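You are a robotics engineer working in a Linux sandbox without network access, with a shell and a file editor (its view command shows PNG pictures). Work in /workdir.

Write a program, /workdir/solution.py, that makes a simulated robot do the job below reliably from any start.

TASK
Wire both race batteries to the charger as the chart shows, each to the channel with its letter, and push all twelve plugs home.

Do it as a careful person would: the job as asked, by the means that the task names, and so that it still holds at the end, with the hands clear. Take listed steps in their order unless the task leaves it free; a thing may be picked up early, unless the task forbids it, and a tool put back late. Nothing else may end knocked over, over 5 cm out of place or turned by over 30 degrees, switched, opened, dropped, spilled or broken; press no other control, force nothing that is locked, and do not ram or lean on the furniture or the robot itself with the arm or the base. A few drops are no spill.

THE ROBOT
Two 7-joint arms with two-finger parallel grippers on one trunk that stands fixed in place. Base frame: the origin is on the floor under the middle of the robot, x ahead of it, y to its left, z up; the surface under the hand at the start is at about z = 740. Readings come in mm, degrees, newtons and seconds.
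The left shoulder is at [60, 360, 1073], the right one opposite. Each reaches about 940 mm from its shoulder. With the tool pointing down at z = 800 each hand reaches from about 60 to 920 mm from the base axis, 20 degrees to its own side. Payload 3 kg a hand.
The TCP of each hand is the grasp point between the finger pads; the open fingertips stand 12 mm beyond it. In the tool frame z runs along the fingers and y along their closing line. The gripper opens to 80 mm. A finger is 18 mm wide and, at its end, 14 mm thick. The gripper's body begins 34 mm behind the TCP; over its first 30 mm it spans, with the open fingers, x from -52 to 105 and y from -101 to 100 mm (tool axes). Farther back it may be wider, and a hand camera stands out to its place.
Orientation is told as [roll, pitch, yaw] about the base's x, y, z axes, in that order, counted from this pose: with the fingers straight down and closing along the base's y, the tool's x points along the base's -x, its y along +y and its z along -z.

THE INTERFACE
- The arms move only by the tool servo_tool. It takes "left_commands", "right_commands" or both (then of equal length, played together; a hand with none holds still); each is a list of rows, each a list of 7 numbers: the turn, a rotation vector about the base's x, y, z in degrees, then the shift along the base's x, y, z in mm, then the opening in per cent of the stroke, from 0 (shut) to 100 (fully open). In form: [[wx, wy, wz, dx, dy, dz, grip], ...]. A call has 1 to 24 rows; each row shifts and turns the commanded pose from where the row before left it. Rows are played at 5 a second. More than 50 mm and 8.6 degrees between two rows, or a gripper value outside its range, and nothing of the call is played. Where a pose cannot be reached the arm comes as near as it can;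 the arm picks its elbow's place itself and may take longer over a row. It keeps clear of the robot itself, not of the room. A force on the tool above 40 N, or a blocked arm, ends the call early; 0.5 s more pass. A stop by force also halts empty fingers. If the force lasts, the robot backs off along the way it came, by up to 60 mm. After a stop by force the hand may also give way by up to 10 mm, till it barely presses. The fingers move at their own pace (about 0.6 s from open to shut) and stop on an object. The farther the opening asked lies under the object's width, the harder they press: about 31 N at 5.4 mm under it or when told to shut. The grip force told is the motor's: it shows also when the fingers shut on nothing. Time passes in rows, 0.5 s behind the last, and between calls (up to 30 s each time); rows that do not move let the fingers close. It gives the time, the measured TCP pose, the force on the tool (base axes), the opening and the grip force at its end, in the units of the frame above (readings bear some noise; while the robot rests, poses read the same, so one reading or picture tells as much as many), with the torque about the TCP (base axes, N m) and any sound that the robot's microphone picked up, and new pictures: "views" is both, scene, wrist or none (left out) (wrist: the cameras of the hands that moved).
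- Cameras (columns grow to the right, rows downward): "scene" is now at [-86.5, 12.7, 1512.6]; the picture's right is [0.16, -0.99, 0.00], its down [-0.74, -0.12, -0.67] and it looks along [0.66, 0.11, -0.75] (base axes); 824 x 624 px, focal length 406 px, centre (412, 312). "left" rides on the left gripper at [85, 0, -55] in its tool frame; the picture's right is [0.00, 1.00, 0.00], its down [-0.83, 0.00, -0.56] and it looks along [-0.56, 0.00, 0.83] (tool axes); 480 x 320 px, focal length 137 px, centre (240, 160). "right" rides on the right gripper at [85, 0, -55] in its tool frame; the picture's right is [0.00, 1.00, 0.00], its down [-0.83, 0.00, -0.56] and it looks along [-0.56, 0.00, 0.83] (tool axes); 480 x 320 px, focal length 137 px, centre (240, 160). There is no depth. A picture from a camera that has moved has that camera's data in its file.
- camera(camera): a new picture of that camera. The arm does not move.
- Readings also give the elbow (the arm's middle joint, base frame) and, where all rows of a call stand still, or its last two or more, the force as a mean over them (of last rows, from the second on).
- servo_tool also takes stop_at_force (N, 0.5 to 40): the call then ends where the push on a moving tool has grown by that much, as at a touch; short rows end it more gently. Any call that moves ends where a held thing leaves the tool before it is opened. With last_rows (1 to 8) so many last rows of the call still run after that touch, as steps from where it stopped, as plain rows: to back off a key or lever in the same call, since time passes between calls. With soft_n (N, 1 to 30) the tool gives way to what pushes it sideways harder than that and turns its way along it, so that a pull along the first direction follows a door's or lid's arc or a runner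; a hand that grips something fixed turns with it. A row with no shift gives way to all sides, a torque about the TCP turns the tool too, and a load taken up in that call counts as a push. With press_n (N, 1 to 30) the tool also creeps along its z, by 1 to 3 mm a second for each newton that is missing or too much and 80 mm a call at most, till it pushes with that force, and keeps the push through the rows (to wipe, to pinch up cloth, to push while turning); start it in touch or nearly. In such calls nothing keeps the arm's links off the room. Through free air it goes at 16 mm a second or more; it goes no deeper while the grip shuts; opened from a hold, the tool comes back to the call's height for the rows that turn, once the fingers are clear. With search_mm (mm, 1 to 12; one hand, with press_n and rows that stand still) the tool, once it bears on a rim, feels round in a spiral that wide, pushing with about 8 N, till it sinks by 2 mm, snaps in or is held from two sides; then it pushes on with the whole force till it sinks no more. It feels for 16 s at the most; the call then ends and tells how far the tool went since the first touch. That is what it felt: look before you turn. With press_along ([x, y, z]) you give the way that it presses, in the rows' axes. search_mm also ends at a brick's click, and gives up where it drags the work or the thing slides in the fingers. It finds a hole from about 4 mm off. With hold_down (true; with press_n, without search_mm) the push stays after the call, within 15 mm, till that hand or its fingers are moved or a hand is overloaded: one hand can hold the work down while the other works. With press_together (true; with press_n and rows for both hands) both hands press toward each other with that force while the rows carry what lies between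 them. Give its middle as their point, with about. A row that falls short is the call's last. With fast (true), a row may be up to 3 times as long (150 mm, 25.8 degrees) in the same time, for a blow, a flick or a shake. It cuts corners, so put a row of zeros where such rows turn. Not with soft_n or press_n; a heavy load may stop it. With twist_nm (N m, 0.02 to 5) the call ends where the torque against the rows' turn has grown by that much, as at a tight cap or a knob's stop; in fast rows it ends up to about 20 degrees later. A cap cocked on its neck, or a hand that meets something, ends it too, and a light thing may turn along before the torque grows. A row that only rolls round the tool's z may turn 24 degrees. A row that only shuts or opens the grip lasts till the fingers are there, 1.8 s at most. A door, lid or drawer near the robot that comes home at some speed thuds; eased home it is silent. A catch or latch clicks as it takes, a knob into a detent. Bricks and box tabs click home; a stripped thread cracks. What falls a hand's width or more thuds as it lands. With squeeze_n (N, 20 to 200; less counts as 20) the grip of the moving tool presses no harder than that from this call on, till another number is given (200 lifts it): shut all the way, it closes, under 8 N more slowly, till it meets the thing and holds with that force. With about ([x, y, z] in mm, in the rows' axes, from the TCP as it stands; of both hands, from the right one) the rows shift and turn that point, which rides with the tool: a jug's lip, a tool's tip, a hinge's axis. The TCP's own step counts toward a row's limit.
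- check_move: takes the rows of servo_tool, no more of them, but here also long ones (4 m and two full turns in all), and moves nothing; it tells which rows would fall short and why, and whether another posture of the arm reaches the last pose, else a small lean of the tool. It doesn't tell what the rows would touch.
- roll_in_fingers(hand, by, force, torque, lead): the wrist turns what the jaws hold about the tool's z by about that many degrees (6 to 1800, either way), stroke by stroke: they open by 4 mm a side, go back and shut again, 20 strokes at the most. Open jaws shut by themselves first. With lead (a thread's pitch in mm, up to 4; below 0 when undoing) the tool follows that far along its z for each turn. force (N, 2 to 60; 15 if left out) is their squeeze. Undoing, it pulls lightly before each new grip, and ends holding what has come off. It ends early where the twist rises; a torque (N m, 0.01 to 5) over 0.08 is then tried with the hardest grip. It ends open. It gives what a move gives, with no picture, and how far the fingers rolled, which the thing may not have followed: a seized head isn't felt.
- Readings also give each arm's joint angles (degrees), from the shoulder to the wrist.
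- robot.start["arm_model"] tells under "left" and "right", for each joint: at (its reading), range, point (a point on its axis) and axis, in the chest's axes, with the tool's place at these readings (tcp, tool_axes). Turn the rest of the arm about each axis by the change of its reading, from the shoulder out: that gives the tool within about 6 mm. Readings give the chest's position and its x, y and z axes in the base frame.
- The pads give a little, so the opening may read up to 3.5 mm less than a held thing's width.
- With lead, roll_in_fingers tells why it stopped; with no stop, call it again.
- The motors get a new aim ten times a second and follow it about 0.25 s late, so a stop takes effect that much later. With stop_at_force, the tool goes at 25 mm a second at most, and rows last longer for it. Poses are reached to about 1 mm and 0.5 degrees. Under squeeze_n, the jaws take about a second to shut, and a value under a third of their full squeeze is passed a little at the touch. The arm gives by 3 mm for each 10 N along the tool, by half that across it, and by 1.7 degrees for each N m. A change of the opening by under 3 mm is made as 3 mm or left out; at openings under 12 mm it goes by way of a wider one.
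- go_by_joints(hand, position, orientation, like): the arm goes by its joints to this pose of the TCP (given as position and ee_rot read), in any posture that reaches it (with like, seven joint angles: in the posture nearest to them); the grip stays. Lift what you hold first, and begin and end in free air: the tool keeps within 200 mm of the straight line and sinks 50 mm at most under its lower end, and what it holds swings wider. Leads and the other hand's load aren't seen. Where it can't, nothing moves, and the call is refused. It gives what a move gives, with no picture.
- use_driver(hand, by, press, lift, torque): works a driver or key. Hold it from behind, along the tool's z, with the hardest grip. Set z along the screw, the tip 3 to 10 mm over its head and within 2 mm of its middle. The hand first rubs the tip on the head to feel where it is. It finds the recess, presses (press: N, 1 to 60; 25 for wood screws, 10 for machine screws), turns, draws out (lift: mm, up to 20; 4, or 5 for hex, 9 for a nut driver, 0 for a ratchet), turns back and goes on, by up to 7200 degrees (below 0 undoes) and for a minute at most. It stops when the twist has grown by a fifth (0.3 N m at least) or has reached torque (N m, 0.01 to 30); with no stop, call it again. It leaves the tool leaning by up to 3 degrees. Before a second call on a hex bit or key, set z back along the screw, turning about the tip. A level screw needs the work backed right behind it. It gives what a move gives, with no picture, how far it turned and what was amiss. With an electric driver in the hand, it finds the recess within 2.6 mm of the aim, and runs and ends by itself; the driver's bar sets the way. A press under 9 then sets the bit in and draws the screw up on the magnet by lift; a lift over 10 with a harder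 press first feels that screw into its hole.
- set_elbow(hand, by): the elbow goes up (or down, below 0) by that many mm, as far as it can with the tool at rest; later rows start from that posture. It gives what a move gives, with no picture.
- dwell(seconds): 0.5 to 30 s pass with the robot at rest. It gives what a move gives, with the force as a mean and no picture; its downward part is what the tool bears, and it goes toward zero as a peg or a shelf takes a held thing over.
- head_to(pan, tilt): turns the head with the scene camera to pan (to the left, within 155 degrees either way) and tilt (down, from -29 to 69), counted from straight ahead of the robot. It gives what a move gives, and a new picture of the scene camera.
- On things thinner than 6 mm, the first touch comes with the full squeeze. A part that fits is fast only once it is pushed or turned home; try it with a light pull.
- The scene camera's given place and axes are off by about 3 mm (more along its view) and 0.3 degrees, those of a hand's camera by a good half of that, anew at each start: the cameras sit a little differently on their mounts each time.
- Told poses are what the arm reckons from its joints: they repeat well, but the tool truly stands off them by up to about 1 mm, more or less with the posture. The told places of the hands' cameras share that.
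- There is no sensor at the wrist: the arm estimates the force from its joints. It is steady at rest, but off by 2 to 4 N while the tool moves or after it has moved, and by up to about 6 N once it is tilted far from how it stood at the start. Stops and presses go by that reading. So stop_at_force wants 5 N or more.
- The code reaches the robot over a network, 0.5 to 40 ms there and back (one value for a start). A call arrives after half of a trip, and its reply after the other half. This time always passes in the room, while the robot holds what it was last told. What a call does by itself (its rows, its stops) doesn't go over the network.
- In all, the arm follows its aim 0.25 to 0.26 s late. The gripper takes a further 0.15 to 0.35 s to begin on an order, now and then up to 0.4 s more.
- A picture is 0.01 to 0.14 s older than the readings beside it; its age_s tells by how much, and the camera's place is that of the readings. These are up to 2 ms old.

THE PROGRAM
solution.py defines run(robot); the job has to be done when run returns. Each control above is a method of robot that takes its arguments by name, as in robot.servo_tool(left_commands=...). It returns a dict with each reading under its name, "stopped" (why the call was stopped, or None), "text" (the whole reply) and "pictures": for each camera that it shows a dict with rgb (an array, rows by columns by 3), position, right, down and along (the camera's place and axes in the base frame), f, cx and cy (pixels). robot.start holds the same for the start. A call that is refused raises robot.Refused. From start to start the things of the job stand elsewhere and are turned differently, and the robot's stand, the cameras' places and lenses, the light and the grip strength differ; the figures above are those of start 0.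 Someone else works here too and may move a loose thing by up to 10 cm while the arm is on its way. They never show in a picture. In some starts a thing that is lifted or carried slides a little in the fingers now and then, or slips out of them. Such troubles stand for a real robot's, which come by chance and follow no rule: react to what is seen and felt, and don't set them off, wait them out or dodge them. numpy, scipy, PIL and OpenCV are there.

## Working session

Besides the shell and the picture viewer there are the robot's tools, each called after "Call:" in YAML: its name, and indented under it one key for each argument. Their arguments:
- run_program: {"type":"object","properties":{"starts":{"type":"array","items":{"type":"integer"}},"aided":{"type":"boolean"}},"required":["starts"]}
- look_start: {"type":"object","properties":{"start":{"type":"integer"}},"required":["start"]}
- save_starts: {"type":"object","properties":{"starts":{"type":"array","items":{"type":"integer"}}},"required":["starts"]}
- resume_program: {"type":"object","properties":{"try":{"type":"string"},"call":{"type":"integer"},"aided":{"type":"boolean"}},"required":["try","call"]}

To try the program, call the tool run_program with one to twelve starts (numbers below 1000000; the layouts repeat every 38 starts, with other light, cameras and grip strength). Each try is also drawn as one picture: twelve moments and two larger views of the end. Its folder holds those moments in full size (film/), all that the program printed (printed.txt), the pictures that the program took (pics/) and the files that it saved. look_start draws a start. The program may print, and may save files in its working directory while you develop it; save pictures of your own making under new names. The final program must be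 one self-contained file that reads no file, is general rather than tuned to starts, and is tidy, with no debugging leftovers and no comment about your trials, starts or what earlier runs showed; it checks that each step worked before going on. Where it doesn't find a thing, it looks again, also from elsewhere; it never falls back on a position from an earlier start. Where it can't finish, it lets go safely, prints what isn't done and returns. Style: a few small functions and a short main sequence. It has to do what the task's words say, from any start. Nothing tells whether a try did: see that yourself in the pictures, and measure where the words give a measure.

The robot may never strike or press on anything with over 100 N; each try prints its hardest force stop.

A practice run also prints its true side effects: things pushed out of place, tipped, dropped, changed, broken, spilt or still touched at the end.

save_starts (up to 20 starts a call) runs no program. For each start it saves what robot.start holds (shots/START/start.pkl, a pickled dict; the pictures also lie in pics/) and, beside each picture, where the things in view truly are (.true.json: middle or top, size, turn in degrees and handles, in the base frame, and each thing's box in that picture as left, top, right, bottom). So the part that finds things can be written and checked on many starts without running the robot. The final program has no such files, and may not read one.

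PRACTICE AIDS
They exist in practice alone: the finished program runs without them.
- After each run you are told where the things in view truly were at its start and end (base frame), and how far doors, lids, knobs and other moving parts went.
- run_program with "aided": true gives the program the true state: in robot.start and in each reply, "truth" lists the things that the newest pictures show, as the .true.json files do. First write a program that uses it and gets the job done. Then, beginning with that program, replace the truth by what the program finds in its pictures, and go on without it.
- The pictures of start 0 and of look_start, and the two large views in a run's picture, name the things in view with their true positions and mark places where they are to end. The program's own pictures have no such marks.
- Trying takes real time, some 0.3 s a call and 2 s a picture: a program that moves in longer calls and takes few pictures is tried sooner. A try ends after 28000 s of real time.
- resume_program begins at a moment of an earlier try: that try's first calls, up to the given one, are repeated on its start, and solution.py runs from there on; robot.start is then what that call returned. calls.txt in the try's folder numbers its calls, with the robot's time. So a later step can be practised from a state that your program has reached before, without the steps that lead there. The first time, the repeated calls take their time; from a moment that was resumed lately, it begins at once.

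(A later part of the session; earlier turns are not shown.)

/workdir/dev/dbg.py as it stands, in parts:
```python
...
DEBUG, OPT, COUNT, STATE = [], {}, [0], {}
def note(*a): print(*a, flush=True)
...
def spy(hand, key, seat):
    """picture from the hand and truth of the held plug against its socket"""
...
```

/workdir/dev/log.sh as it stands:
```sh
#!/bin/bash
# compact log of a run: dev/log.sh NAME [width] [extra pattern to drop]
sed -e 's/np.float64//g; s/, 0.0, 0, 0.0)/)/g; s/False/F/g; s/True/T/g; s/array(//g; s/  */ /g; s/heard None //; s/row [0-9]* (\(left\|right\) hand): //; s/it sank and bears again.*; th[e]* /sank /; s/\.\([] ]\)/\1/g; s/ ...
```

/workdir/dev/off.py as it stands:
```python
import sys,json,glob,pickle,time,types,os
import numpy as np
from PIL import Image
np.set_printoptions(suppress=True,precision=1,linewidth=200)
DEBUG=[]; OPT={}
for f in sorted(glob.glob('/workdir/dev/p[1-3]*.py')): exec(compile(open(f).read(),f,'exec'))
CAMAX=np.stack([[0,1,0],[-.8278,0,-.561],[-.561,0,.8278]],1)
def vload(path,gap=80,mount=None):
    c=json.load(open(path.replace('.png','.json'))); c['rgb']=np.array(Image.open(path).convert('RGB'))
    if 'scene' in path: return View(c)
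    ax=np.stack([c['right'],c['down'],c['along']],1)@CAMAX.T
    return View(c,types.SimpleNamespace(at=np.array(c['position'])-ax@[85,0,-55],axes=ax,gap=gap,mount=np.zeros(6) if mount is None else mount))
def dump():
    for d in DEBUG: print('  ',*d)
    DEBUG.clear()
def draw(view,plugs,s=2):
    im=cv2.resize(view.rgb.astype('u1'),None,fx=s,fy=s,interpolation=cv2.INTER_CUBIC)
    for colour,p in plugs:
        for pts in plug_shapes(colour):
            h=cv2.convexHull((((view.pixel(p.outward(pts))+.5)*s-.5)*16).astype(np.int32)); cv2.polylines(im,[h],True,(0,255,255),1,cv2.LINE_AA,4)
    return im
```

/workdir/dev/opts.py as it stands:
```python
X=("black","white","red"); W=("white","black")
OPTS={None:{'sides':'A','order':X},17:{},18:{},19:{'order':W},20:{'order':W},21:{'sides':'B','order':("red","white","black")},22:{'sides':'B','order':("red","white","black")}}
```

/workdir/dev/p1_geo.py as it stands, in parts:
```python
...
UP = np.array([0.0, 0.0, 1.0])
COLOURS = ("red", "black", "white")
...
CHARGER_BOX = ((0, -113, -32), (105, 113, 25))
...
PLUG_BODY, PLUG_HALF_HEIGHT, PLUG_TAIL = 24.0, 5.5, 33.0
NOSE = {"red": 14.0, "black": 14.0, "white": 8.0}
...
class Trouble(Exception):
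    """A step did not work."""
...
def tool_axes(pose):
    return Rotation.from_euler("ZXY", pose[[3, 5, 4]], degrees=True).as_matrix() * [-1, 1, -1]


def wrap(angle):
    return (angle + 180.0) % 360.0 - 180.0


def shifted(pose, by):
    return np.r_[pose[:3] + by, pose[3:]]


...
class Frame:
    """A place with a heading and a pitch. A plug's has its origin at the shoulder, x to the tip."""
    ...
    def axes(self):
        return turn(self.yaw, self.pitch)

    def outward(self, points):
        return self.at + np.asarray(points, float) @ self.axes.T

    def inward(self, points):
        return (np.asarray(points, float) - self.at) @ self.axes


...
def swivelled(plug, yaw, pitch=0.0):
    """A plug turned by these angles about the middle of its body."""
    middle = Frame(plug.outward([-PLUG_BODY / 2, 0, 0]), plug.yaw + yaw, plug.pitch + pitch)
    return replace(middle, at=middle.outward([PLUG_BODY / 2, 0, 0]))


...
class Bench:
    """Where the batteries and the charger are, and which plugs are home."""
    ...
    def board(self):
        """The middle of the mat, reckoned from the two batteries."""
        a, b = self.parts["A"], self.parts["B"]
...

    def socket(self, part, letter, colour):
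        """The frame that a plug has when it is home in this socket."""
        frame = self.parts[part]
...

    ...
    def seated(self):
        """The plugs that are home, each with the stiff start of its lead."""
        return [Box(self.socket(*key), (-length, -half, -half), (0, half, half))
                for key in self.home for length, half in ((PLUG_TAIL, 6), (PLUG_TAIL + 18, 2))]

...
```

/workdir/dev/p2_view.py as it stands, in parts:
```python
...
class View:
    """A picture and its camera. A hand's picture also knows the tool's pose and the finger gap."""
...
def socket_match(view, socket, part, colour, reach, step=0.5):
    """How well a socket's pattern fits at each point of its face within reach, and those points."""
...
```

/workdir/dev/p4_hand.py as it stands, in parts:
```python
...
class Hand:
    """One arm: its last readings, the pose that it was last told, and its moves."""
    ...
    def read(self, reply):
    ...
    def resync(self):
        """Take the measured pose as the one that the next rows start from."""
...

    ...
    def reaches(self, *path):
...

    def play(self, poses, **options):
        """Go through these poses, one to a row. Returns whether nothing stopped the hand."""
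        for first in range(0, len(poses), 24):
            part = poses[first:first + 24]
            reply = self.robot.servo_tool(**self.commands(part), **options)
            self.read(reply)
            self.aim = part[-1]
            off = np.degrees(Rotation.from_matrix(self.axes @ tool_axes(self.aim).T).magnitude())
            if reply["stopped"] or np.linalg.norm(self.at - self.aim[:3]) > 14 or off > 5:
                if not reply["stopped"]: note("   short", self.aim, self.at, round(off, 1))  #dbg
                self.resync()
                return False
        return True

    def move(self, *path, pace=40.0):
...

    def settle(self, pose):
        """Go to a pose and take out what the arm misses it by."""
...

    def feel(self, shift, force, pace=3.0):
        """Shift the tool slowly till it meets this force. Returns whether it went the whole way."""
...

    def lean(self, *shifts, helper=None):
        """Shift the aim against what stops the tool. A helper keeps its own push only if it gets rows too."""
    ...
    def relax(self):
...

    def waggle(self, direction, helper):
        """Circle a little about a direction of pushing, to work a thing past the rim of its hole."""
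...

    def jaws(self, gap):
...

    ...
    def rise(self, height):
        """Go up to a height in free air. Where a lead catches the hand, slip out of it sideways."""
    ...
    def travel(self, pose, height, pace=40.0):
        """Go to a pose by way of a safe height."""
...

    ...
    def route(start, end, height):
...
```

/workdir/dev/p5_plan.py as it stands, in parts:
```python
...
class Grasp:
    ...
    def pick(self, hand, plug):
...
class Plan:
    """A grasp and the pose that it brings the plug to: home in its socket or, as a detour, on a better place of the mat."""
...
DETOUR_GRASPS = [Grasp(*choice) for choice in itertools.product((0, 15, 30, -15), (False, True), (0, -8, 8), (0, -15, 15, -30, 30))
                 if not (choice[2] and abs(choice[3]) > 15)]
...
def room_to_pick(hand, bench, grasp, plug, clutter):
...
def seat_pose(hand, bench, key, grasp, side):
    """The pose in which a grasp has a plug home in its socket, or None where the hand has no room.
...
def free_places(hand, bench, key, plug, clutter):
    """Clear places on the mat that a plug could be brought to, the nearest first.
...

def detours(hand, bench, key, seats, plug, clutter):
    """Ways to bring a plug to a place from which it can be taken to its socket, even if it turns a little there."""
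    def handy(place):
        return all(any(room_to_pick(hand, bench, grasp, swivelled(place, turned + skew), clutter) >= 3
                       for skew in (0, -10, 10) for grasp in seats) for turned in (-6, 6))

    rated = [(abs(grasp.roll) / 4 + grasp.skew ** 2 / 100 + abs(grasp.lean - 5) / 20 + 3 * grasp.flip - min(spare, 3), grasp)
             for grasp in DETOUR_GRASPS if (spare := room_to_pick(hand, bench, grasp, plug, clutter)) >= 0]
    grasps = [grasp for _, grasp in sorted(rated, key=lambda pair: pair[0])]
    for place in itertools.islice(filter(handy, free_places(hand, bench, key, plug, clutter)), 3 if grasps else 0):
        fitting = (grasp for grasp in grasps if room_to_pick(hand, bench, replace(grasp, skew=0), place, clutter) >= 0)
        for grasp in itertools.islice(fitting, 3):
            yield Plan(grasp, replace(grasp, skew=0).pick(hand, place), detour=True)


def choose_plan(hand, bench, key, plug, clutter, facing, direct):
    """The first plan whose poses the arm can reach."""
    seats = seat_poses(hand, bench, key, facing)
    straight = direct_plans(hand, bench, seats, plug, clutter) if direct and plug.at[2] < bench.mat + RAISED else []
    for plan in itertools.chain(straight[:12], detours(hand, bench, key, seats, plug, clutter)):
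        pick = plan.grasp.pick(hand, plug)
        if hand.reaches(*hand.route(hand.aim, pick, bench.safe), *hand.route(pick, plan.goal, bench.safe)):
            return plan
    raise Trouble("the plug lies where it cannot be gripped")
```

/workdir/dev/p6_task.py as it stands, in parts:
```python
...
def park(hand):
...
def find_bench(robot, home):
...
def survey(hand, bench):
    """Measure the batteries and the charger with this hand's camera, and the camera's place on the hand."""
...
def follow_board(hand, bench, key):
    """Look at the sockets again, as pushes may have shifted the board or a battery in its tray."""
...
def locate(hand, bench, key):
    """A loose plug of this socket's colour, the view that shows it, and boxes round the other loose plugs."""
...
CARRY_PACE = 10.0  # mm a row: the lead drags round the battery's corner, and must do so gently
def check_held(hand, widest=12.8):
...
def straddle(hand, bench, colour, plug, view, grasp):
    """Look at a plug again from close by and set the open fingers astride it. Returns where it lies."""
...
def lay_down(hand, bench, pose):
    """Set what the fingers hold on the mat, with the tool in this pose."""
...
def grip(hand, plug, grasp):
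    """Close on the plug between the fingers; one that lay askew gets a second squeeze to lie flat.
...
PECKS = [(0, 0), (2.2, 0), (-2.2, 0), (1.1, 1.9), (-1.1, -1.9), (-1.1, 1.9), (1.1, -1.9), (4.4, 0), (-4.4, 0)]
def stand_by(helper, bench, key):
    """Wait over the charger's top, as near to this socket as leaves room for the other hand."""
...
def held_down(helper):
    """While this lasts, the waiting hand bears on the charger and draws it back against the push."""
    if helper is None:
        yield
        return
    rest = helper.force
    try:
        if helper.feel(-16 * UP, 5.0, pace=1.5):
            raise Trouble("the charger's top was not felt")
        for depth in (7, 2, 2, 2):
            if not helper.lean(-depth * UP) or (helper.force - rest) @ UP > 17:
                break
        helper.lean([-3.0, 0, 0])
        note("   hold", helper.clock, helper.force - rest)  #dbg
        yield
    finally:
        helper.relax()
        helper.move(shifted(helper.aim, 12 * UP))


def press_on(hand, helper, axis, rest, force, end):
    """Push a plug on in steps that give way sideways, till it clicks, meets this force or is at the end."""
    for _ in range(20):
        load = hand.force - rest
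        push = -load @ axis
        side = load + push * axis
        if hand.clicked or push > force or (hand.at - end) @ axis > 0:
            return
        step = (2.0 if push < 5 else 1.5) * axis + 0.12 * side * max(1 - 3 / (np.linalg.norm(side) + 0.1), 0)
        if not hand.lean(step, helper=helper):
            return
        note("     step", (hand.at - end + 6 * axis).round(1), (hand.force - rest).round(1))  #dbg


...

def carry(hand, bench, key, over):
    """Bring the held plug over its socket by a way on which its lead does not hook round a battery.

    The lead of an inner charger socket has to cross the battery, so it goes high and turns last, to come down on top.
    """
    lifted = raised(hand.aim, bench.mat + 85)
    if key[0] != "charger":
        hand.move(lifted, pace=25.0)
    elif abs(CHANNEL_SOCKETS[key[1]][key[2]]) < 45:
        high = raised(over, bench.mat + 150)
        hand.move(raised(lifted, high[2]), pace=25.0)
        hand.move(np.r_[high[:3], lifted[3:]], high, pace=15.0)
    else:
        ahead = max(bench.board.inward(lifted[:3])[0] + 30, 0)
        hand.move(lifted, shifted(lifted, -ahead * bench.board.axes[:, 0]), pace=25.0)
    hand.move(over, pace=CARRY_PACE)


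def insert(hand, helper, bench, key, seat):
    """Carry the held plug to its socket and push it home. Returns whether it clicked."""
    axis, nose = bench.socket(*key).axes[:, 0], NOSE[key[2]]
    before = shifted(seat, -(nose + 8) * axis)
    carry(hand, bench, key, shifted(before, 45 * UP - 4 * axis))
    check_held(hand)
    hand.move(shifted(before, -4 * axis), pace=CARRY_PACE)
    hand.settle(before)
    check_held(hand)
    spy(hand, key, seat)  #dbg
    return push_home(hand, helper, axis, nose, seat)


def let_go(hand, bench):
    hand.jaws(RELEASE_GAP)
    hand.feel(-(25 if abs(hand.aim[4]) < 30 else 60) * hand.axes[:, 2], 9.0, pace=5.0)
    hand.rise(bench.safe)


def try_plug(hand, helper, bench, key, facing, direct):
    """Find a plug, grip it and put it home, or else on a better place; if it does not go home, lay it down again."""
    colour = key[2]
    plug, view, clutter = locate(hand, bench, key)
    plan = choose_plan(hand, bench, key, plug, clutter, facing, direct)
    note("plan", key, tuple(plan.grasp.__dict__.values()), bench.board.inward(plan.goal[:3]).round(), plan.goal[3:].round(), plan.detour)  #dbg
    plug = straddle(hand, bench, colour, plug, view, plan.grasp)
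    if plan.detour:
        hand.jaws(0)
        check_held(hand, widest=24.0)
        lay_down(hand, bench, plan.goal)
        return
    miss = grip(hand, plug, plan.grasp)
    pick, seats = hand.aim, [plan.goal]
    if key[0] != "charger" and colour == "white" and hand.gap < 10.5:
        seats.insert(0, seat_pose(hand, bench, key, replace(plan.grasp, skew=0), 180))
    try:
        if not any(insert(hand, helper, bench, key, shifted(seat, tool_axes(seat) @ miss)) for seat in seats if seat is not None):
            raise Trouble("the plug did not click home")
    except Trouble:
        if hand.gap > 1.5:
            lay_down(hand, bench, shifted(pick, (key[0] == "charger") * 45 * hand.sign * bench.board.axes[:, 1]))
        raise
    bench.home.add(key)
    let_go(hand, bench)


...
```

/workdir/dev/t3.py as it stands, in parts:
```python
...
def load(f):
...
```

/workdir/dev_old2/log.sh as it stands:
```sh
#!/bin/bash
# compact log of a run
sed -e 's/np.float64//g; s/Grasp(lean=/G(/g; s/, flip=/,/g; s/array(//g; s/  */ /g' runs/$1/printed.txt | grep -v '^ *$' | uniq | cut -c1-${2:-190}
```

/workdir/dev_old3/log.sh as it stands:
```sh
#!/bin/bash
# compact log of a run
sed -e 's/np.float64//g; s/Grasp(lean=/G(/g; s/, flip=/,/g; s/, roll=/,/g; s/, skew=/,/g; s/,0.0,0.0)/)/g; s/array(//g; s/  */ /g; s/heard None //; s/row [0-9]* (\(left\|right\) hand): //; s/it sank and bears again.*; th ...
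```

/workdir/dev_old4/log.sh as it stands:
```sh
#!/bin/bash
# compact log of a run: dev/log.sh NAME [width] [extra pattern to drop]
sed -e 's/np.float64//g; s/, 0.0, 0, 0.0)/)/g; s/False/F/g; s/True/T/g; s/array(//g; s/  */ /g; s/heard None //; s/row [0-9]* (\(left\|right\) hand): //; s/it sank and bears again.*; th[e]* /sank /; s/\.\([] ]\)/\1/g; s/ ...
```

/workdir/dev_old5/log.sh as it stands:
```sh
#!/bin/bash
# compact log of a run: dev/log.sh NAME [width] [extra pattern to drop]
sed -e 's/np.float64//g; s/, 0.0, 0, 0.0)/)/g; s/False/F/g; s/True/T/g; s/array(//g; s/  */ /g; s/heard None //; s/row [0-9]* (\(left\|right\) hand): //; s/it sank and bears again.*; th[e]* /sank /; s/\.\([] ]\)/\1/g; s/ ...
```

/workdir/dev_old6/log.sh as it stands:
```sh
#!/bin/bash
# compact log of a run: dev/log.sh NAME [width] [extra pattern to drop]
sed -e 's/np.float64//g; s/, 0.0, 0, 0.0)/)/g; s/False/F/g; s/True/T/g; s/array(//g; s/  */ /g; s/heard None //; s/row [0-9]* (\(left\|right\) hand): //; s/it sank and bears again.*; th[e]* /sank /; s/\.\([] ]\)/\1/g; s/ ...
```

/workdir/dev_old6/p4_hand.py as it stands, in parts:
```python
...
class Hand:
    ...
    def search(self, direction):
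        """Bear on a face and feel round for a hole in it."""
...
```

View /workdir/v/a.png

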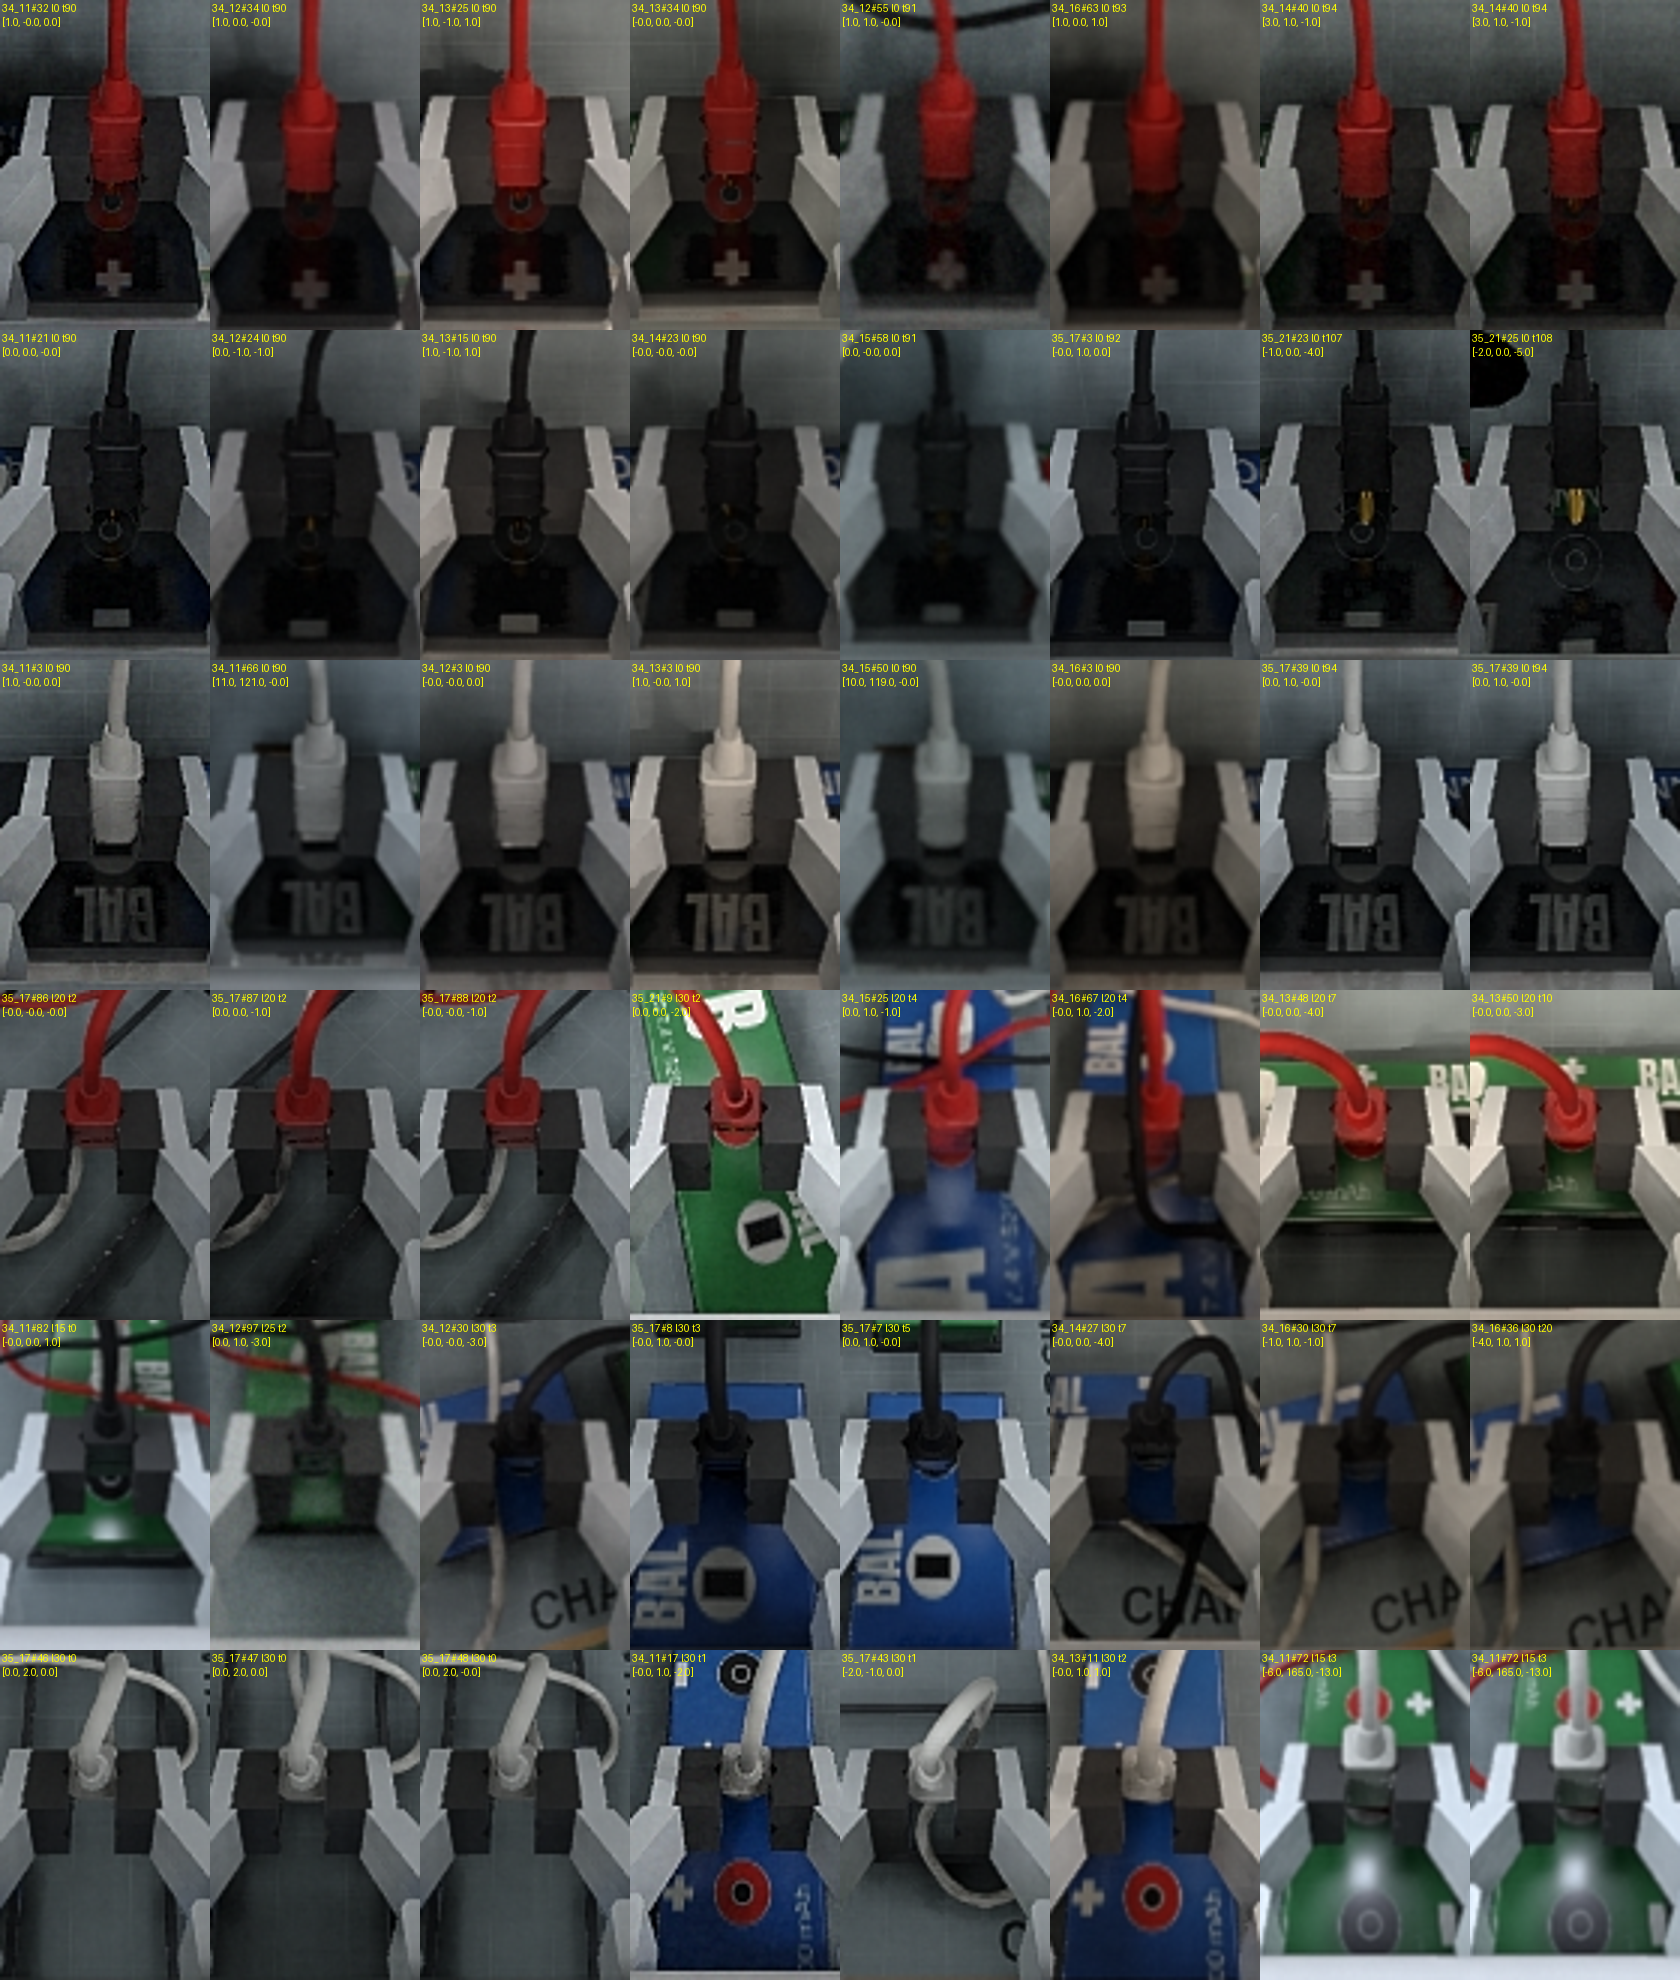

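```bash
cd /workdir; python3 - <<'E'
def sub(f,a,b,new):
    s=open(f).read(); i=s.index(a); j=s.index(b,i) if b else len(s); open(f,'w').write(s[:i]+new+s[j:])
def rep(f,a,b):
    s=open(f).read(); assert s.count(a)==1,(a,s.count(a)); open(f,'w').write(s.replace(a,b))
rep('dev/p1_geo.py','(PLUG_TAIL + 18, 2)','(PLUG_TAIL + 28, 3)')
rep('dev/p4_hand.py','''        self.read(reply)
        self.aim = poses[-1]
''','''        self.read(reply)
        if helper: helper.force = np.array(reply[f"{helper.side}_wrist_force"])  #dbg
        self.aim = poses[-1]
''')
f='dev/p5_plan.py'
sub(f,'def detours(','def choose_plan(','''def detours(hand, bench, key, seats, plug, clutter):
    """Ways to bring a plug to a place from which it can be taken to its socket, even if it turns a little there.

    Where the wrist cannot turn it all the way, it is turned part of the way.
    """
    def handy(place):
        return all(any(room_to_pick(hand, bench, grasp, swivelled(place, turned + skew), clutter) >= 3
                       for skew in (0, -10, 10) for grasp in seats) for turned in (-6, 6))

    rated = [(abs(grasp.roll) / 4 + grasp.skew ** 2 / 100 + abs(grasp.lean - 5) / 20 + 3 * grasp.flip - min(spare, 3), grasp)
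             for grasp in DETOUR_GRASPS if (spare := room_to_pick(hand, bench, grasp, plug, clutter)) >= 0]
    grasps = [grasp for _, grasp in sorted(rated, key=lambda pair: pair[0])]
    places = list(itertools.islice(filter(handy, free_places(hand, bench, key, plug, clutter)), 2 if grasps else 0))
    for share, place in itertools.product((1, 0.5, 0), places):
        place = swivelled(place, (1 - share) * wrap(plug.yaw - place.yaw))
        for grasp in itertools.islice((grasp for grasp in grasps if hand.reaches(*hand.route(hand.aim, grasp.pick(hand, plug), bench.safe))), 4):
            if room_to_pick(hand, bench, replace(grasp, skew=0), place, clutter) >= 0:
                yield Plan(grasp, replace(grasp, skew=0).pick(hand, place), detour=True)


''')
f='dev/p6_task.py'
rep(f,'''        for depth in (7, 2, 2, 2):
            if not helper.lean(-depth * UP) or (helper.force - rest) @ UP > 17:''','''        for depth in (8, 2, 2, 2, 2):
            if not helper.lean(-depth * UP) or (helper.force - rest) @ UP > 22:''')
sub(f,'def press_on(','def carry(','''class Push:
    """The way of a held plug into its socket. A depth is that of its tip below the socket's face."""

    def __init__(self, hand, helper, axis, nose, seat):
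        self.hand, self.helper, self.axis, self.nose = hand, helper, axis, nose
        self.face = seat[:3] - nose * axis
        hand.resync()
        hand.lean(2 * axis, helper=helper)
        self.rest, hand.clicked = hand.force, False

    @property
    def depth(self):
        return (self.hand.at - self.face) @ self.axis

    @property
    def force(self):
        return (self.rest - self.hand.force) @ self.axis

    def go(self, depth, through, rows=1):
        """Aim at a depth on the line that runs through this point."""
        aim = through + (depth - (through - self.face) @ self.axis) * self.axis
        self.hand.lean(*[aim - self.hand.aim[:3]] * rows, helper=self.helper)

    def press(self, force):
        """Push on in steps that give way sideways, till the plug clicks or meets this force. Returns the depth of its first touch."""
        hand, touch = self.hand, np.inf
        for _ in range(24):
            if self.force > 5:
                touch = min(touch, self.depth)
            if hand.clicked or self.force > force or np.linalg.norm(hand.force) > 34 or self.depth > self.nose + 6:
                break
            side = hand.force - self.rest + self.force * self.axis
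            step = np.interp(self.force, (4, 6, 16, 24), (2.0, 1.5, 1.5, 0.9)) * self.axis
            if not hand.lean(step + 0.12 * side * max(1 - 3 / (np.linalg.norm(side) + 0.1), 0), helper=self.helper):
                break
            note("     step", (hand.at - self.face - self.nose * self.axis).round(1), (hand.force - self.rest).round(1), self.helper.force if self.helper else "")  #dbg
        return touch

    def find_hole(self):
        """Try the tip at spots round the place of the socket till it sinks in. Returns how deep it went easily, or None."""
        across, clear = self.hand.axes[:, 1], self.depth
        for swing, side in PECKS:
            self.go(clear, self.face + swing * np.cross(across, self.axis) + side * across)
            touch = self.press(9.0)
            if not self.hand.clicked and self.depth < 4.0:
                self.hand.waggle(self.axis, self.helper)
                self.press(9.0)
            easy = self.depth
            if easy > min(touch + 1.3, 4.0):
                self.press(23.0)
            note("   peck", self.hand.clock, (swing, side), "touch %.1f easy %.1f depth %.1f force %.0f" % (touch, easy, self.depth, self.force))  #dbg
            if self.hand.clicked or self.depth > min(touch + 2.4, 5.0):
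                return easy
            clear = min(touch, 1.0) - 4.0
            self.go(clear, self.hand.aim[:3])
        return None

    def take_anew(self, depth):
        """Let a plug that is jammed in its socket stand straight, and grip it again farther back."""
        note("   regrip", self.hand.clock, round(self.depth, 1), round(self.force))  #dbg
        line = self.hand.at
        for gap, at, rows in ((0, self.depth, 1), (16, self.depth, 4), (16, depth, 1), (0, depth, 5)):
            self.hand.grip = gap / 0.8
            self.go(at, line, rows)


def push_home(hand, helper, bench, key, seat):
    """Push the held plug into its socket. Returns whether it clicked; if it did not, it is drawn out again.

    One that sticks in a battery is let go instead, as a pull would lift the battery from its tray.
    """
    axis, nose = bench.socket(*key).axes[:, 0], NOSE[key[2]]
    with held_down(helper):
        push = Push(hand, helper, axis, nose, seat)
        easy = push.find_hole()
        sticks = easy is not None and push.force > 8 and (helper is None or push.depth > 0.6 * nose)
        for _ in range(3 if sticks else 0):
            if not hand.clicked and hand.gap > 8.5:
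                push.take_anew(easy - 2)
                push.press(31.0)
        note("   pushed", hand.clock, hand.clicked, (hand.at - seat[:3]).round(1), hand.gap)  #dbg
        hand.relax()
    if not hand.clicked:
        spy(hand, None, seat)  #dbg
        if sticks and helper is None:
            let_go(hand, bench)
            raise Trouble("the plug sticks before it is home")
        hand.move(shifted(hand.aim, -(max(push.depth, 0) + 8) * axis), pace=3.0)
    return hand.clicked


def level(hand, bench, seat):
    """Press the held plug on the charger's top, so that it lies level in the fingers again."""
    above = shifted(seat, 42 * bench.parts["charger"].axes[:, 0] + (CHARGER_BOX[1][2] + 24) * UP)
    hand.travel(above, above[2], pace=CARRY_PACE)
    hand.feel(-20 * UP, 14.0, pace=1.5)
    hand.lean(-4 * UP)
    note("   levelled", hand.clock, hand.at - above[:3], hand.force)  #dbg
    hand.relax()
    hand.move(above, pace=CARRY_PACE)


''')
sub(f,'def insert(','def let_go(','''def insert(hand, helper, bench, key, seat):
    """Bring the held plug down to its socket and push it home. Returns whether it clicked."""
    axis = bench.socket(*key).axes[:, 0]
    before = shifted(seat, -(NOSE[key[2]] + 8) * axis)
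    hand.move(approach(bench, key, seat), pace=CARRY_PACE)
    check_held(hand)
    hand.move(shifted(before, -4 * axis), pace=CARRY_PACE)
    hand.settle(before)
    check_held(hand)
    spy(hand, key, seat)  #dbg
    return push_home(hand, helper, bench, key, seat)


''')
rep(f,'''def carry(hand, bench, key, over):
    """Bring the held plug over its socket by''','''def approach(bench, key, seat):
    """The pose from which a plug comes down to its socket."""
    return shifted(seat, 45 * UP - (NOSE[key[2]] + 12) * bench.socket(*key).axes[:, 0])


def carry(hand, bench, key, over):
    """Lift the held plug and bring it toward its socket by''')
rep(f,'''        hand.move(lifted, shifted(lifted, -ahead * bench.board.axes[:, 0]), pace=25.0)
    hand.move(over, pace=CARRY_PACE)
''','''        hand.move(lifted, shifted(lifted, -ahead * bench.board.axes[:, 0]), pace=25.0)
''')
sub(f,'def try_plug(',None,'''def deliver(hand, helper, bench, key, plan, miss):
    """Take the gripped plug to its socket and put it home, with a second try in another way where there is one."""
    seats = [plan.goal]
    if key[0] != "charger" and key[2] == "white" and hand.gap < 10.5:  # it lay on its narrow side
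        seats.insert(0, seat_pose(hand, bench, key, replace(plan.grasp, skew=0), 180))
    seats = [shifted(seat, tool_axes(seat) @ miss) for seat in seats if seat is not None]
    carry(hand, bench, key, approach(bench, key, seats[0]))
    if any(insert(hand, helper, bench, key, seat) for seat in seats):
        return
    if key[0] == "charger":
        level(hand, bench, seats[0])
        if insert(hand, helper, bench, key, shifted(plan.goal, -0.7 * UP)):
            return
    raise Trouble("the plug did not click home")


def try_plug(hand, helper, bench, key, facing, direct):
    """Find a plug, grip it and put it home, or else on a better place; if it does not go home, lay it down again."""
    plug, view, clutter = locate(hand, bench, key)
    plan = choose_plan(hand, bench, key, plug, clutter, facing, direct)
    note("plan", key, tuple(plan.grasp.__dict__.values()), bench.board.inward(plan.goal[:3]).round(), plan.goal[3:].round(), plan.detour)  #dbg
    plug = straddle(hand, bench, key[2], plug, view, plan.grasp)
    if plan.detour:
        hand.jaws(0)
        check_held(hand, widest=24.0)
        lay_down(hand, bench, plan.goal)
        return
    miss = grip(hand, plug, plan.grasp)
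    back = hand.aim
    try:
        deliver(hand, helper, bench, key, plan, miss)
    except Trouble:
        if key[0] == "charger":  # the lead has been drawn round, and would kink on the way back
            aside = Frame(bench.board.outward([20, 255 * hand.sign, PLUG_HALF_HEIGHT]), bench.board.yaw + 30 * hand.sign)
            back = replace(plan.grasp, skew=0).pick(hand, next(free_places(hand, bench, key, aside, clutter), aside))
        if hand.grip == 0 and hand.gap > 1.5:
            lay_down(hand, bench, back)
        raise
    bench.home.add(key)
    let_go(hand, bench)


def connect(hand, helper, bench, key):
    """Put one plug home, trying anew with a fresh look after each trouble."""
    shaken, direct = bool(bench.home), True
    for facing in (90, 90, 90, 90, 90, 135, 180):
        try:
            if shaken:
                follow_board(hand, bench, key)
            if helper:
                stand_by(helper, bench, key)
            try_plug(hand, helper, bench, key, facing, direct)
            shaken, direct = False, True
        except Trouble as trouble:
            print(f"{key[2]} plug of {key[1]}: {trouble}")
            shaken, direct = True, not isinstance(trouble, Crowded)
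        if key in bench.home:
            break
        hand.jaws(26)
        hand.rise(bench.safe)
    if helper:
        park(helper)


# ---------------------------------------------------------------- the job

ORDER = {"A": ("black", "white", "red"), "B": ("red", "white", "black")}  # from the inner socket of each battery outward


def wire(hand, helper, bench, letter):
    """Wire one battery, lead by lead, as far as that is not done yet."""
    ORDER[letter] = OPT.get("order", ORDER[letter])  #dbg
    for colour in ORDER[letter]:
        at_charger, at_battery = ("charger", letter, colour), (letter, letter, colour)
        if at_charger not in bench.home:
            connect(hand, helper, bench, at_charger)
        if at_charger in bench.home and at_battery not in bench.home:
            connect(hand, None, bench, at_battery)
    follow_board(hand, bench, (letter, letter, "white"))  #dbg
    park(hand)


def run(robot):
    hands, home = {"A": Hand(robot, "left"), "B": Hand(robot, "right")}, set()
    for hand in hands.values():
        park(hand)
    rough = find_bench(robot, home)
    benches = {letter: Bench(rough.parts, home) for letter in "AB"}
    for letter in "BA":
        if letter not in OPT.get("sides", "AB"): continue  #dbg
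        STATE["bench"] = benches[letter]  #dbg
        survey(hands[letter], benches[letter])
        park(hands[letter])
    for letter, other in ("AB", "BA"):
        if letter not in OPT.get("sides", "AB"): continue  #dbg
        STATE["bench"] = benches[letter]  #dbg
        wire(hands[letter], hands[other], benches[letter], letter)
    print("home:", len(home))
''')
E
echo "OPTS={None:{'sides':'A'},21:{'sides':'B'},22:{'sides':'B'}}" > dev/opts.py; python3 dev/build.py; python3 dev/t6.py | sed -n 1,3p\;8,9p
```

```text
1259 lines
('A', 'A', 'black') 38 143 -5 -> (15, False, -8, -15, 0.0) [ 76. 244.  19.] [ 31. -15.  -8.] True 0.66
('A', 'A', 'black') 60 190 12 -> (0, False, -8, 0, 0.0) [ 78. 245.  17.] [31.  0. -8.] True 0.68
('A', 'A', 'black') 100 235 26 -> (30, False, 0.0, -5, 3) [-86.  41.  46.] [90. 57.  0.] False 0.03
('A', 'A', 'black') 33 180 13 -> (25, False, 0.0, -20, 0.0) [-95.  32.  42.] [180.  62.   0.] False 0.16
('A', 'A', 'black') 74 197 12 -> (0, False, -8, 0, 0.0) [ 68. 226.  17.] [27.  0. -8.] True 1.16
```

Call:
run_program:
  starts: [17,21]
  aided: true

```text
start 17: the program ran to its end; ended at 409 s after 327 calls; force stops 0; side effects: none; picture: runs/036_start17/film.png
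truly, at the start (base frame, mm): red lead middle [616.0, 418.0, 752.0]; red plug middle [595.0, 325.0, 754.0], turned -180.0 degrees; red plug middle [637.0, 325.0, 754.0], turned 180.0 degrees; white lead middle [714.0, 418.0, 752.0]; white plug middle [693.0, 328.0, 754.0], turned -180.0 degrees; white plug middle [735.0, 328.0, 754.0], turned 180.0 degrees; black lead middle [812.0, 418.0, 752.0]; black plug middle [791.0, 325.0, 754.0], turned -180.0 degrees; black plug middle [833.0, 325.0, 754.0], turned 180.0 degrees; black lead middle [616.0, -198.0, 752.0]; black plug middle [595.0, -105.0, 754.0], turned 0.0 degrees; black plug middle [637.0, -105.0, 754.0], turned 0.0 degrees; red lead middle [714.0, -198.0, 752.0]; red plug middle [693.0, -105.0, 754.0], turned 0.0 degrees; red plug middle [735.0, -105.0, 754.0], turned 0.0 degrees; white lead middle [812.0, -198.0, 752.0]
truly, at the end (base frame, mm): red lead middle [614.0, 189.0, 789.0]; red plug middle [729.0, 202.0, 781.0], turned -90.0 degrees; red plug middle [623.0, 206.0, 784.0], turned 3.0 degrees; white lead middle [614.0, 153.0, 790.0]; white plug middle [726.0, 138.0, 781.0], turned -92.0 degrees; white plug middle [623.0, 174.0, 787.0], turned -1.0 degrees; black lead middle [650.0, 107.0, 791.0]; black plug middle [730.0, 170.0, 781.0], turned -90.0 degrees; black plug middle [622.0, 142.0, 784.0], turned 0.0 degrees; black lead middle [616.0, -198.0, 752.0]; black plug middle [595.0, -105.0, 754.0], turned 1.0 degrees; black plug middle [637.0, -104.0, 754.0], turned 1.0 degrees; red lead middle [714.0, -198.0, 752.0]; red plug middle [693.0, -105.0, 754.0], turned 0.0 degrees; red plug middle [735.0, -104.0, 754.0], turned 1.0 degrees; white lead middle [812.0, -198.0, 752.0]
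] [90. 67.  0.] False
  see#24 364.4 r 1.01 (-22 177 6) h8 p-0 e(-1 -1 0)
   gripped 370.2 10.9 [ 0.8  0.  -0.3]
  see#25 380.9 
   held: truth-want [ 0.  0. -1.] tilt 4 yaw 5.0
     step [ 0.1  0.5 18.2] [ 0.1 -0.5  0.4] 
     step [ 0.1  0.4 16.2] [ 0.6  0.3 -0.2] 
     step [-0.   0.6 14.1] [ 0.5 -0.1 -0.1] 
     step [-0.  -0.1 12.5] [ 0.5 -1.1  2. ] 
     step [ 0.2 -0.2 11.4] [ 0.8 -1.8  3.6] 
     step [ 0.1 -0.3 10. ] [-0.7 -0.7  5.7] 
     step [ 0.2 -0.1  7.6] [-1.1 -0.2  3.2] 
     step [ 0.2 -0.1  7.6] [-2.8  0.2  8.2] 
     step [ 0.3 -0.   7.2] [-3.7  0.3 12.6] 
     step [ 0.3 -0.   6.7] [-4.5  0.6 14.8] 
     step [0.5 0.2 6. ] [-5.4  0.6 17.3] 
     step [0.5 0.3 5.5] [-3.5  0.  18.6] 
     step [0.5 0.3 5.3] [-3.9  0.1 20. ] 
     step [0.6 0.1 4.7] [-4.7  0.3 22.6] 
     step [0.5 0.8 0.9] [-1.8  0.5 16.6] 
   peck 393.1 (0, 0) touch 4.0 easy 6.8 depth 13.1 force 17
   pushed 393.1 True [0.5 0.8 0.9] 10.9
follow 406.7 5 [ 0.3 -0.   0. ] -0.0
  see#26 406.7 
home: 6

start 21: the program ran to its end; ended at 522 s after 406 calls; force stops 0; side effects: none; picture: runs/036_start21/film.png
truly, at the start (base frame, mm): red lead middle [600.0, 395.0, 752.0]; red plug middle [580.0, 301.0, 754.0], turned -179.0 degrees; red plug middle [622.0, 301.0, 754.0], turned -179.0 degrees; white lead middle [698.0, 396.0, 752.0]; white plug middle [678.0, 305.0, 754.0], turned -179.0 degrees; white plug middle [720.0, 305.0, 754.0], turned -179.0 degrees; black lead middle [796.0, 397.0, 752.0]; black plug middle [776.0, 303.0, 754.0], turned -179.0 degrees; black plug middle [818.0, 303.0, 754.0], turned -179.0 degrees; black lead middle [607.0, -221.0, 752.0]; black plug middle [585.0, -128.0, 754.0], turned 1.0 degrees; black plug middle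 [627.0, -128.0, 754.0], turned 1.0 degrees; red lead middle [705.0, -220.0, 752.0]; red plug middle [683.0, -127.0, 754.0], turned 1.0 degrees; red plug middle [725.0, -127.0, 754.0], turned 1.0 degrees; white lead middle [803.0, -219.0, 752.0]
truly, at the end (base frame, mm): red lead middle [600.0, 395.0, 752.0]; red plug middle [580.0, 301.0, 754.0], turned -179.0 degrees; red plug middle [622.0, 302.0, 754.0], turned -179.0 degrees; white lead middle [698.0, 396.0, 752.0]; white plug middle [678.0, 305.0, 754.0], turned -179.0 degrees; white plug middle [720.0, 306.0, 754.0], turned -179.0 degrees; black lead middle [796.0, 397.0, 752.0]; black plug middle [776.0, 303.0, 754.0], turned -179.0 degrees; black plug middle [818.0, 303.0, 754.0], turned -180.0 degrees; black lead middle [615.0, -25.0, 794.0]; black plug middle [718.0, 28.0, 781.0], turned -89.0 degrees; black plug middle [611.0, -45.0, 784.0], turned 179.0 degrees; red lead middle [609.0, 74.0, 793.0]; red plug middle [717.0, 60.0, 781.0], turned -90.0 degrees; red plug middle [611.0, 18.0, 784.0], turned 165.0 degrees; white lead middle [603.0, 3.0, 790.0]
.] False
  see#34 477.8 b 0.96 (31 -247 5) h-44 p1 e(0 2 0)
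   gripped 484.0 11.3 [ 0.  -0.   0.2]
  see#35 493.0 
   held: truth-want [-0. -0. -2.] tilt 4 yaw 178.0
     step [-0.4 -0.2 18.9] [-1.  -0.1 -0.2] 
     step [-0.2 -0.2 16.9] [-0.4  0.2  1.4] 
     step [-0.2  0.  14.7] [-0.3 -0.9  1.1] 
     step [-0.  -0.1 13.5] [-0.8 -0.1  1.4] 
     step [-0.1  0.3 11.8] [0.  0.5 3.7] 
     step [-0.2  0.  10.5] [0.4 0.9 5.3] 
     step [-0.2 -0.1  8.1] [-0.5 -0.4  4.9] 
     step [-0.1 -0.1  8. ] [-0.9  0.9  6.4] 
     step [-0.1 -0.2  7.9] [-3.  -1.2 13.4] 
     step [-0.  -0.3  7.4] [-3.9 -1.6 15.3] 
     step [ 0.1 -0.3  6.8] [-4.2 -1.4 17.1] 
     step [ 0.2 -0.2  6.1] [-4.  -1.8 20. ] 
     step [ 0.2 -0.5  5.4] [-3.2 -1.3 21.4] 
     step [ 0.2 -0.6  5. ] [-0.5  3.4 14.6] 
     step [ 0.2 -1.1  1.2] [-1.4 -2.1 14.3] 
   peck 505.4 (0, 0) touch 3.5 easy 6.1 depth 12.8 force 14
   pushed 505.4 True [ 0.2 -1.1  1.2] 11.2
follow 518.4 4 [-0.1  0.5  0. ] -0.1
  see#36 518.4 
home: 6
```

```bash
cd /workdir; python3 dev/sum.py '036_*'
```

```text
036_start17: cb.+ Ab.+ cw.+ Aw~ Aw.+ cr.+ Ar.+ home: 6
036_start21: cr.+ Br~{on its way} Br~ Br.+ cw.+ Bw~ Bw.+ cb{on its way} cb.+ Bb~ Bb.+ home: 6
```

```bash
cd /workdir; for r in 036_start17 036_start21 035_start17 035_start21 034_start15 034_start16; do echo $r $(ls -l --time-style=+%T runs/$r/see001.jpg runs/$r/printed.txt runs/$r/film.png | awk '{print $6}') $(ls -d --full-time runs/$r | awk '{print $7}'); done; uptime; nproc; ps aux --sort=-%cpu | head -5 | cut -c1-150; df -h /workdir | tail -1; dev/log.sh 036_start21 150 'follow\|see#' | grep -B2 -A1 '!'
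```

```text
036_start17 00:00:00 08:27:52 08:10:04 08:28:19.949931202
036_start21 00:00:00 08:32:05 08:10:04 08:32:36.149942009
035_start17 00:00:00 07:53:26 07:10:23 07:54:13.265844877
035_start21 00:00:00 07:37:04 07:10:21 07:37:28.301802489
034_start15 00:00:00 06:36:14 06:03:22 06:36:49.085648993
034_start16 00:00:00 06:58:40 06:03:23 06:59:29.953706392
 08:33:12 up 10:19,  0 users,  load average: 0.35, 0.15, 0.10
2
USER       PID %CPU %MEM    VSZ   RSS TTY      STAT START   TIME COMMAND
agent     8454 50.0  0.1   7112  4236 ?        R    08:33   0:00 ps aux --sort=-%cpu
root         1  0.3  0.3  66384 13752 ?        S<Ll Dec23   2:03 /process_api --firecracker-init --addr 0.0.0.0:2024 --max-ws-buffer-size 32768 --bloc
root      8165  0.2  0.0      0     0 ?        I    08:04   0:04 [kdamond.0]
/dev/vda        252G  3.4G   78G   5% /
 unreachable right hand would fall short: row 3 (row 3: the arm is stretched; short by 39.0 mm and 58.0 degrees; another po
plan ('B', 'B', 'red') (15, F, 8, 15, 0.0) [47 -242 19] [-38 -15 8] T
 ! right 112.1 the held thing left the tool; the commanded pose is n [732.6 -123.2 793.6] [-1.3 -0.6 2 ]
red plug of B: the right hand was stopped on its way
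--
plan ('charger', 'B', 'black') (0, F) [18 -60 40] [1 0 0] F
 gripped 368.7 11.2 [-0.1 -0 0.3]
 ! right 370.0 the held thing left the tool; the commanded pose is no [584.9 -130.7 834.7] [-1.1 -1.1 1.4]
black plug of B: the right hand was stopped on its way
```

```bash
cd /workdir; cat > dev/t7.py <<'E'
exec(open('/workdir/dev/off.py').read())
import re,collections
S=collections.defaultdict(list)
for run in sorted(glob.glob('runs/03[46]_*')):
    L=open(run+'/printed.txt').read().splitlines()
    for a,bb in zip(L,L[1:]):
        if not a.startswith('follow'): continue
        d=pickle.load(open('%s/see%03d.pkl'%(run,int(re.search(r'#(\d+)',bb).group(1))),'rb'))
        v=View.__new__(View); v.__dict__.update(d['view']); v.rgb=v.rgb.astype('f4')
        b=Bench({k:Frame(*p) for k,p in d['parts'].items()},d['home']); letter='A' if d['sign']>0 else 'B'
        for part in (letter,'charger'):
            for c in COLOURS:
                key=(part,letter,c); m,_=socket_match(v,b.socket(*key),part,c,2.0)
                S[(part[0]=='c',c,key in b.home)].append(m.max())
for k in sorted(S): print(k,len(S[k]),np.round(np.percentile(S[k],[0,10,50,90,100])*100))
E
python3 dev/t7.py
```

```text
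(False, 'black', False) 108 [19. 60. 91. 92. 94.]
(False, 'black', True) 35 [24. 30. 45. 55. 65.]
(False, 'red', False) 115 [34. 69. 94. 95. 96.]
(False, 'red', True) 28 [17. 27. 46. 60. 66.]
(False, 'white', False) 100 [62. 69. 87. 98. 98.]
(False, 'white', True) 43 [14. 17. 26. 35. 47.]
(True, 'black', False) 87 [27. 30. 59. 70. 78.]
(True, 'black', True) 56 [16. 23. 32. 44. 46.]
(True, 'red', False) 39 [78. 81. 83. 86. 87.]
(True, 'red', True) 104 [28. 37. 47. 53. 56.]
(True, 'white', False) 65 [83. 84. 93. 96. 97.]
(True, 'white', True) 78 [27. 33. 36. 40. 45.]
```

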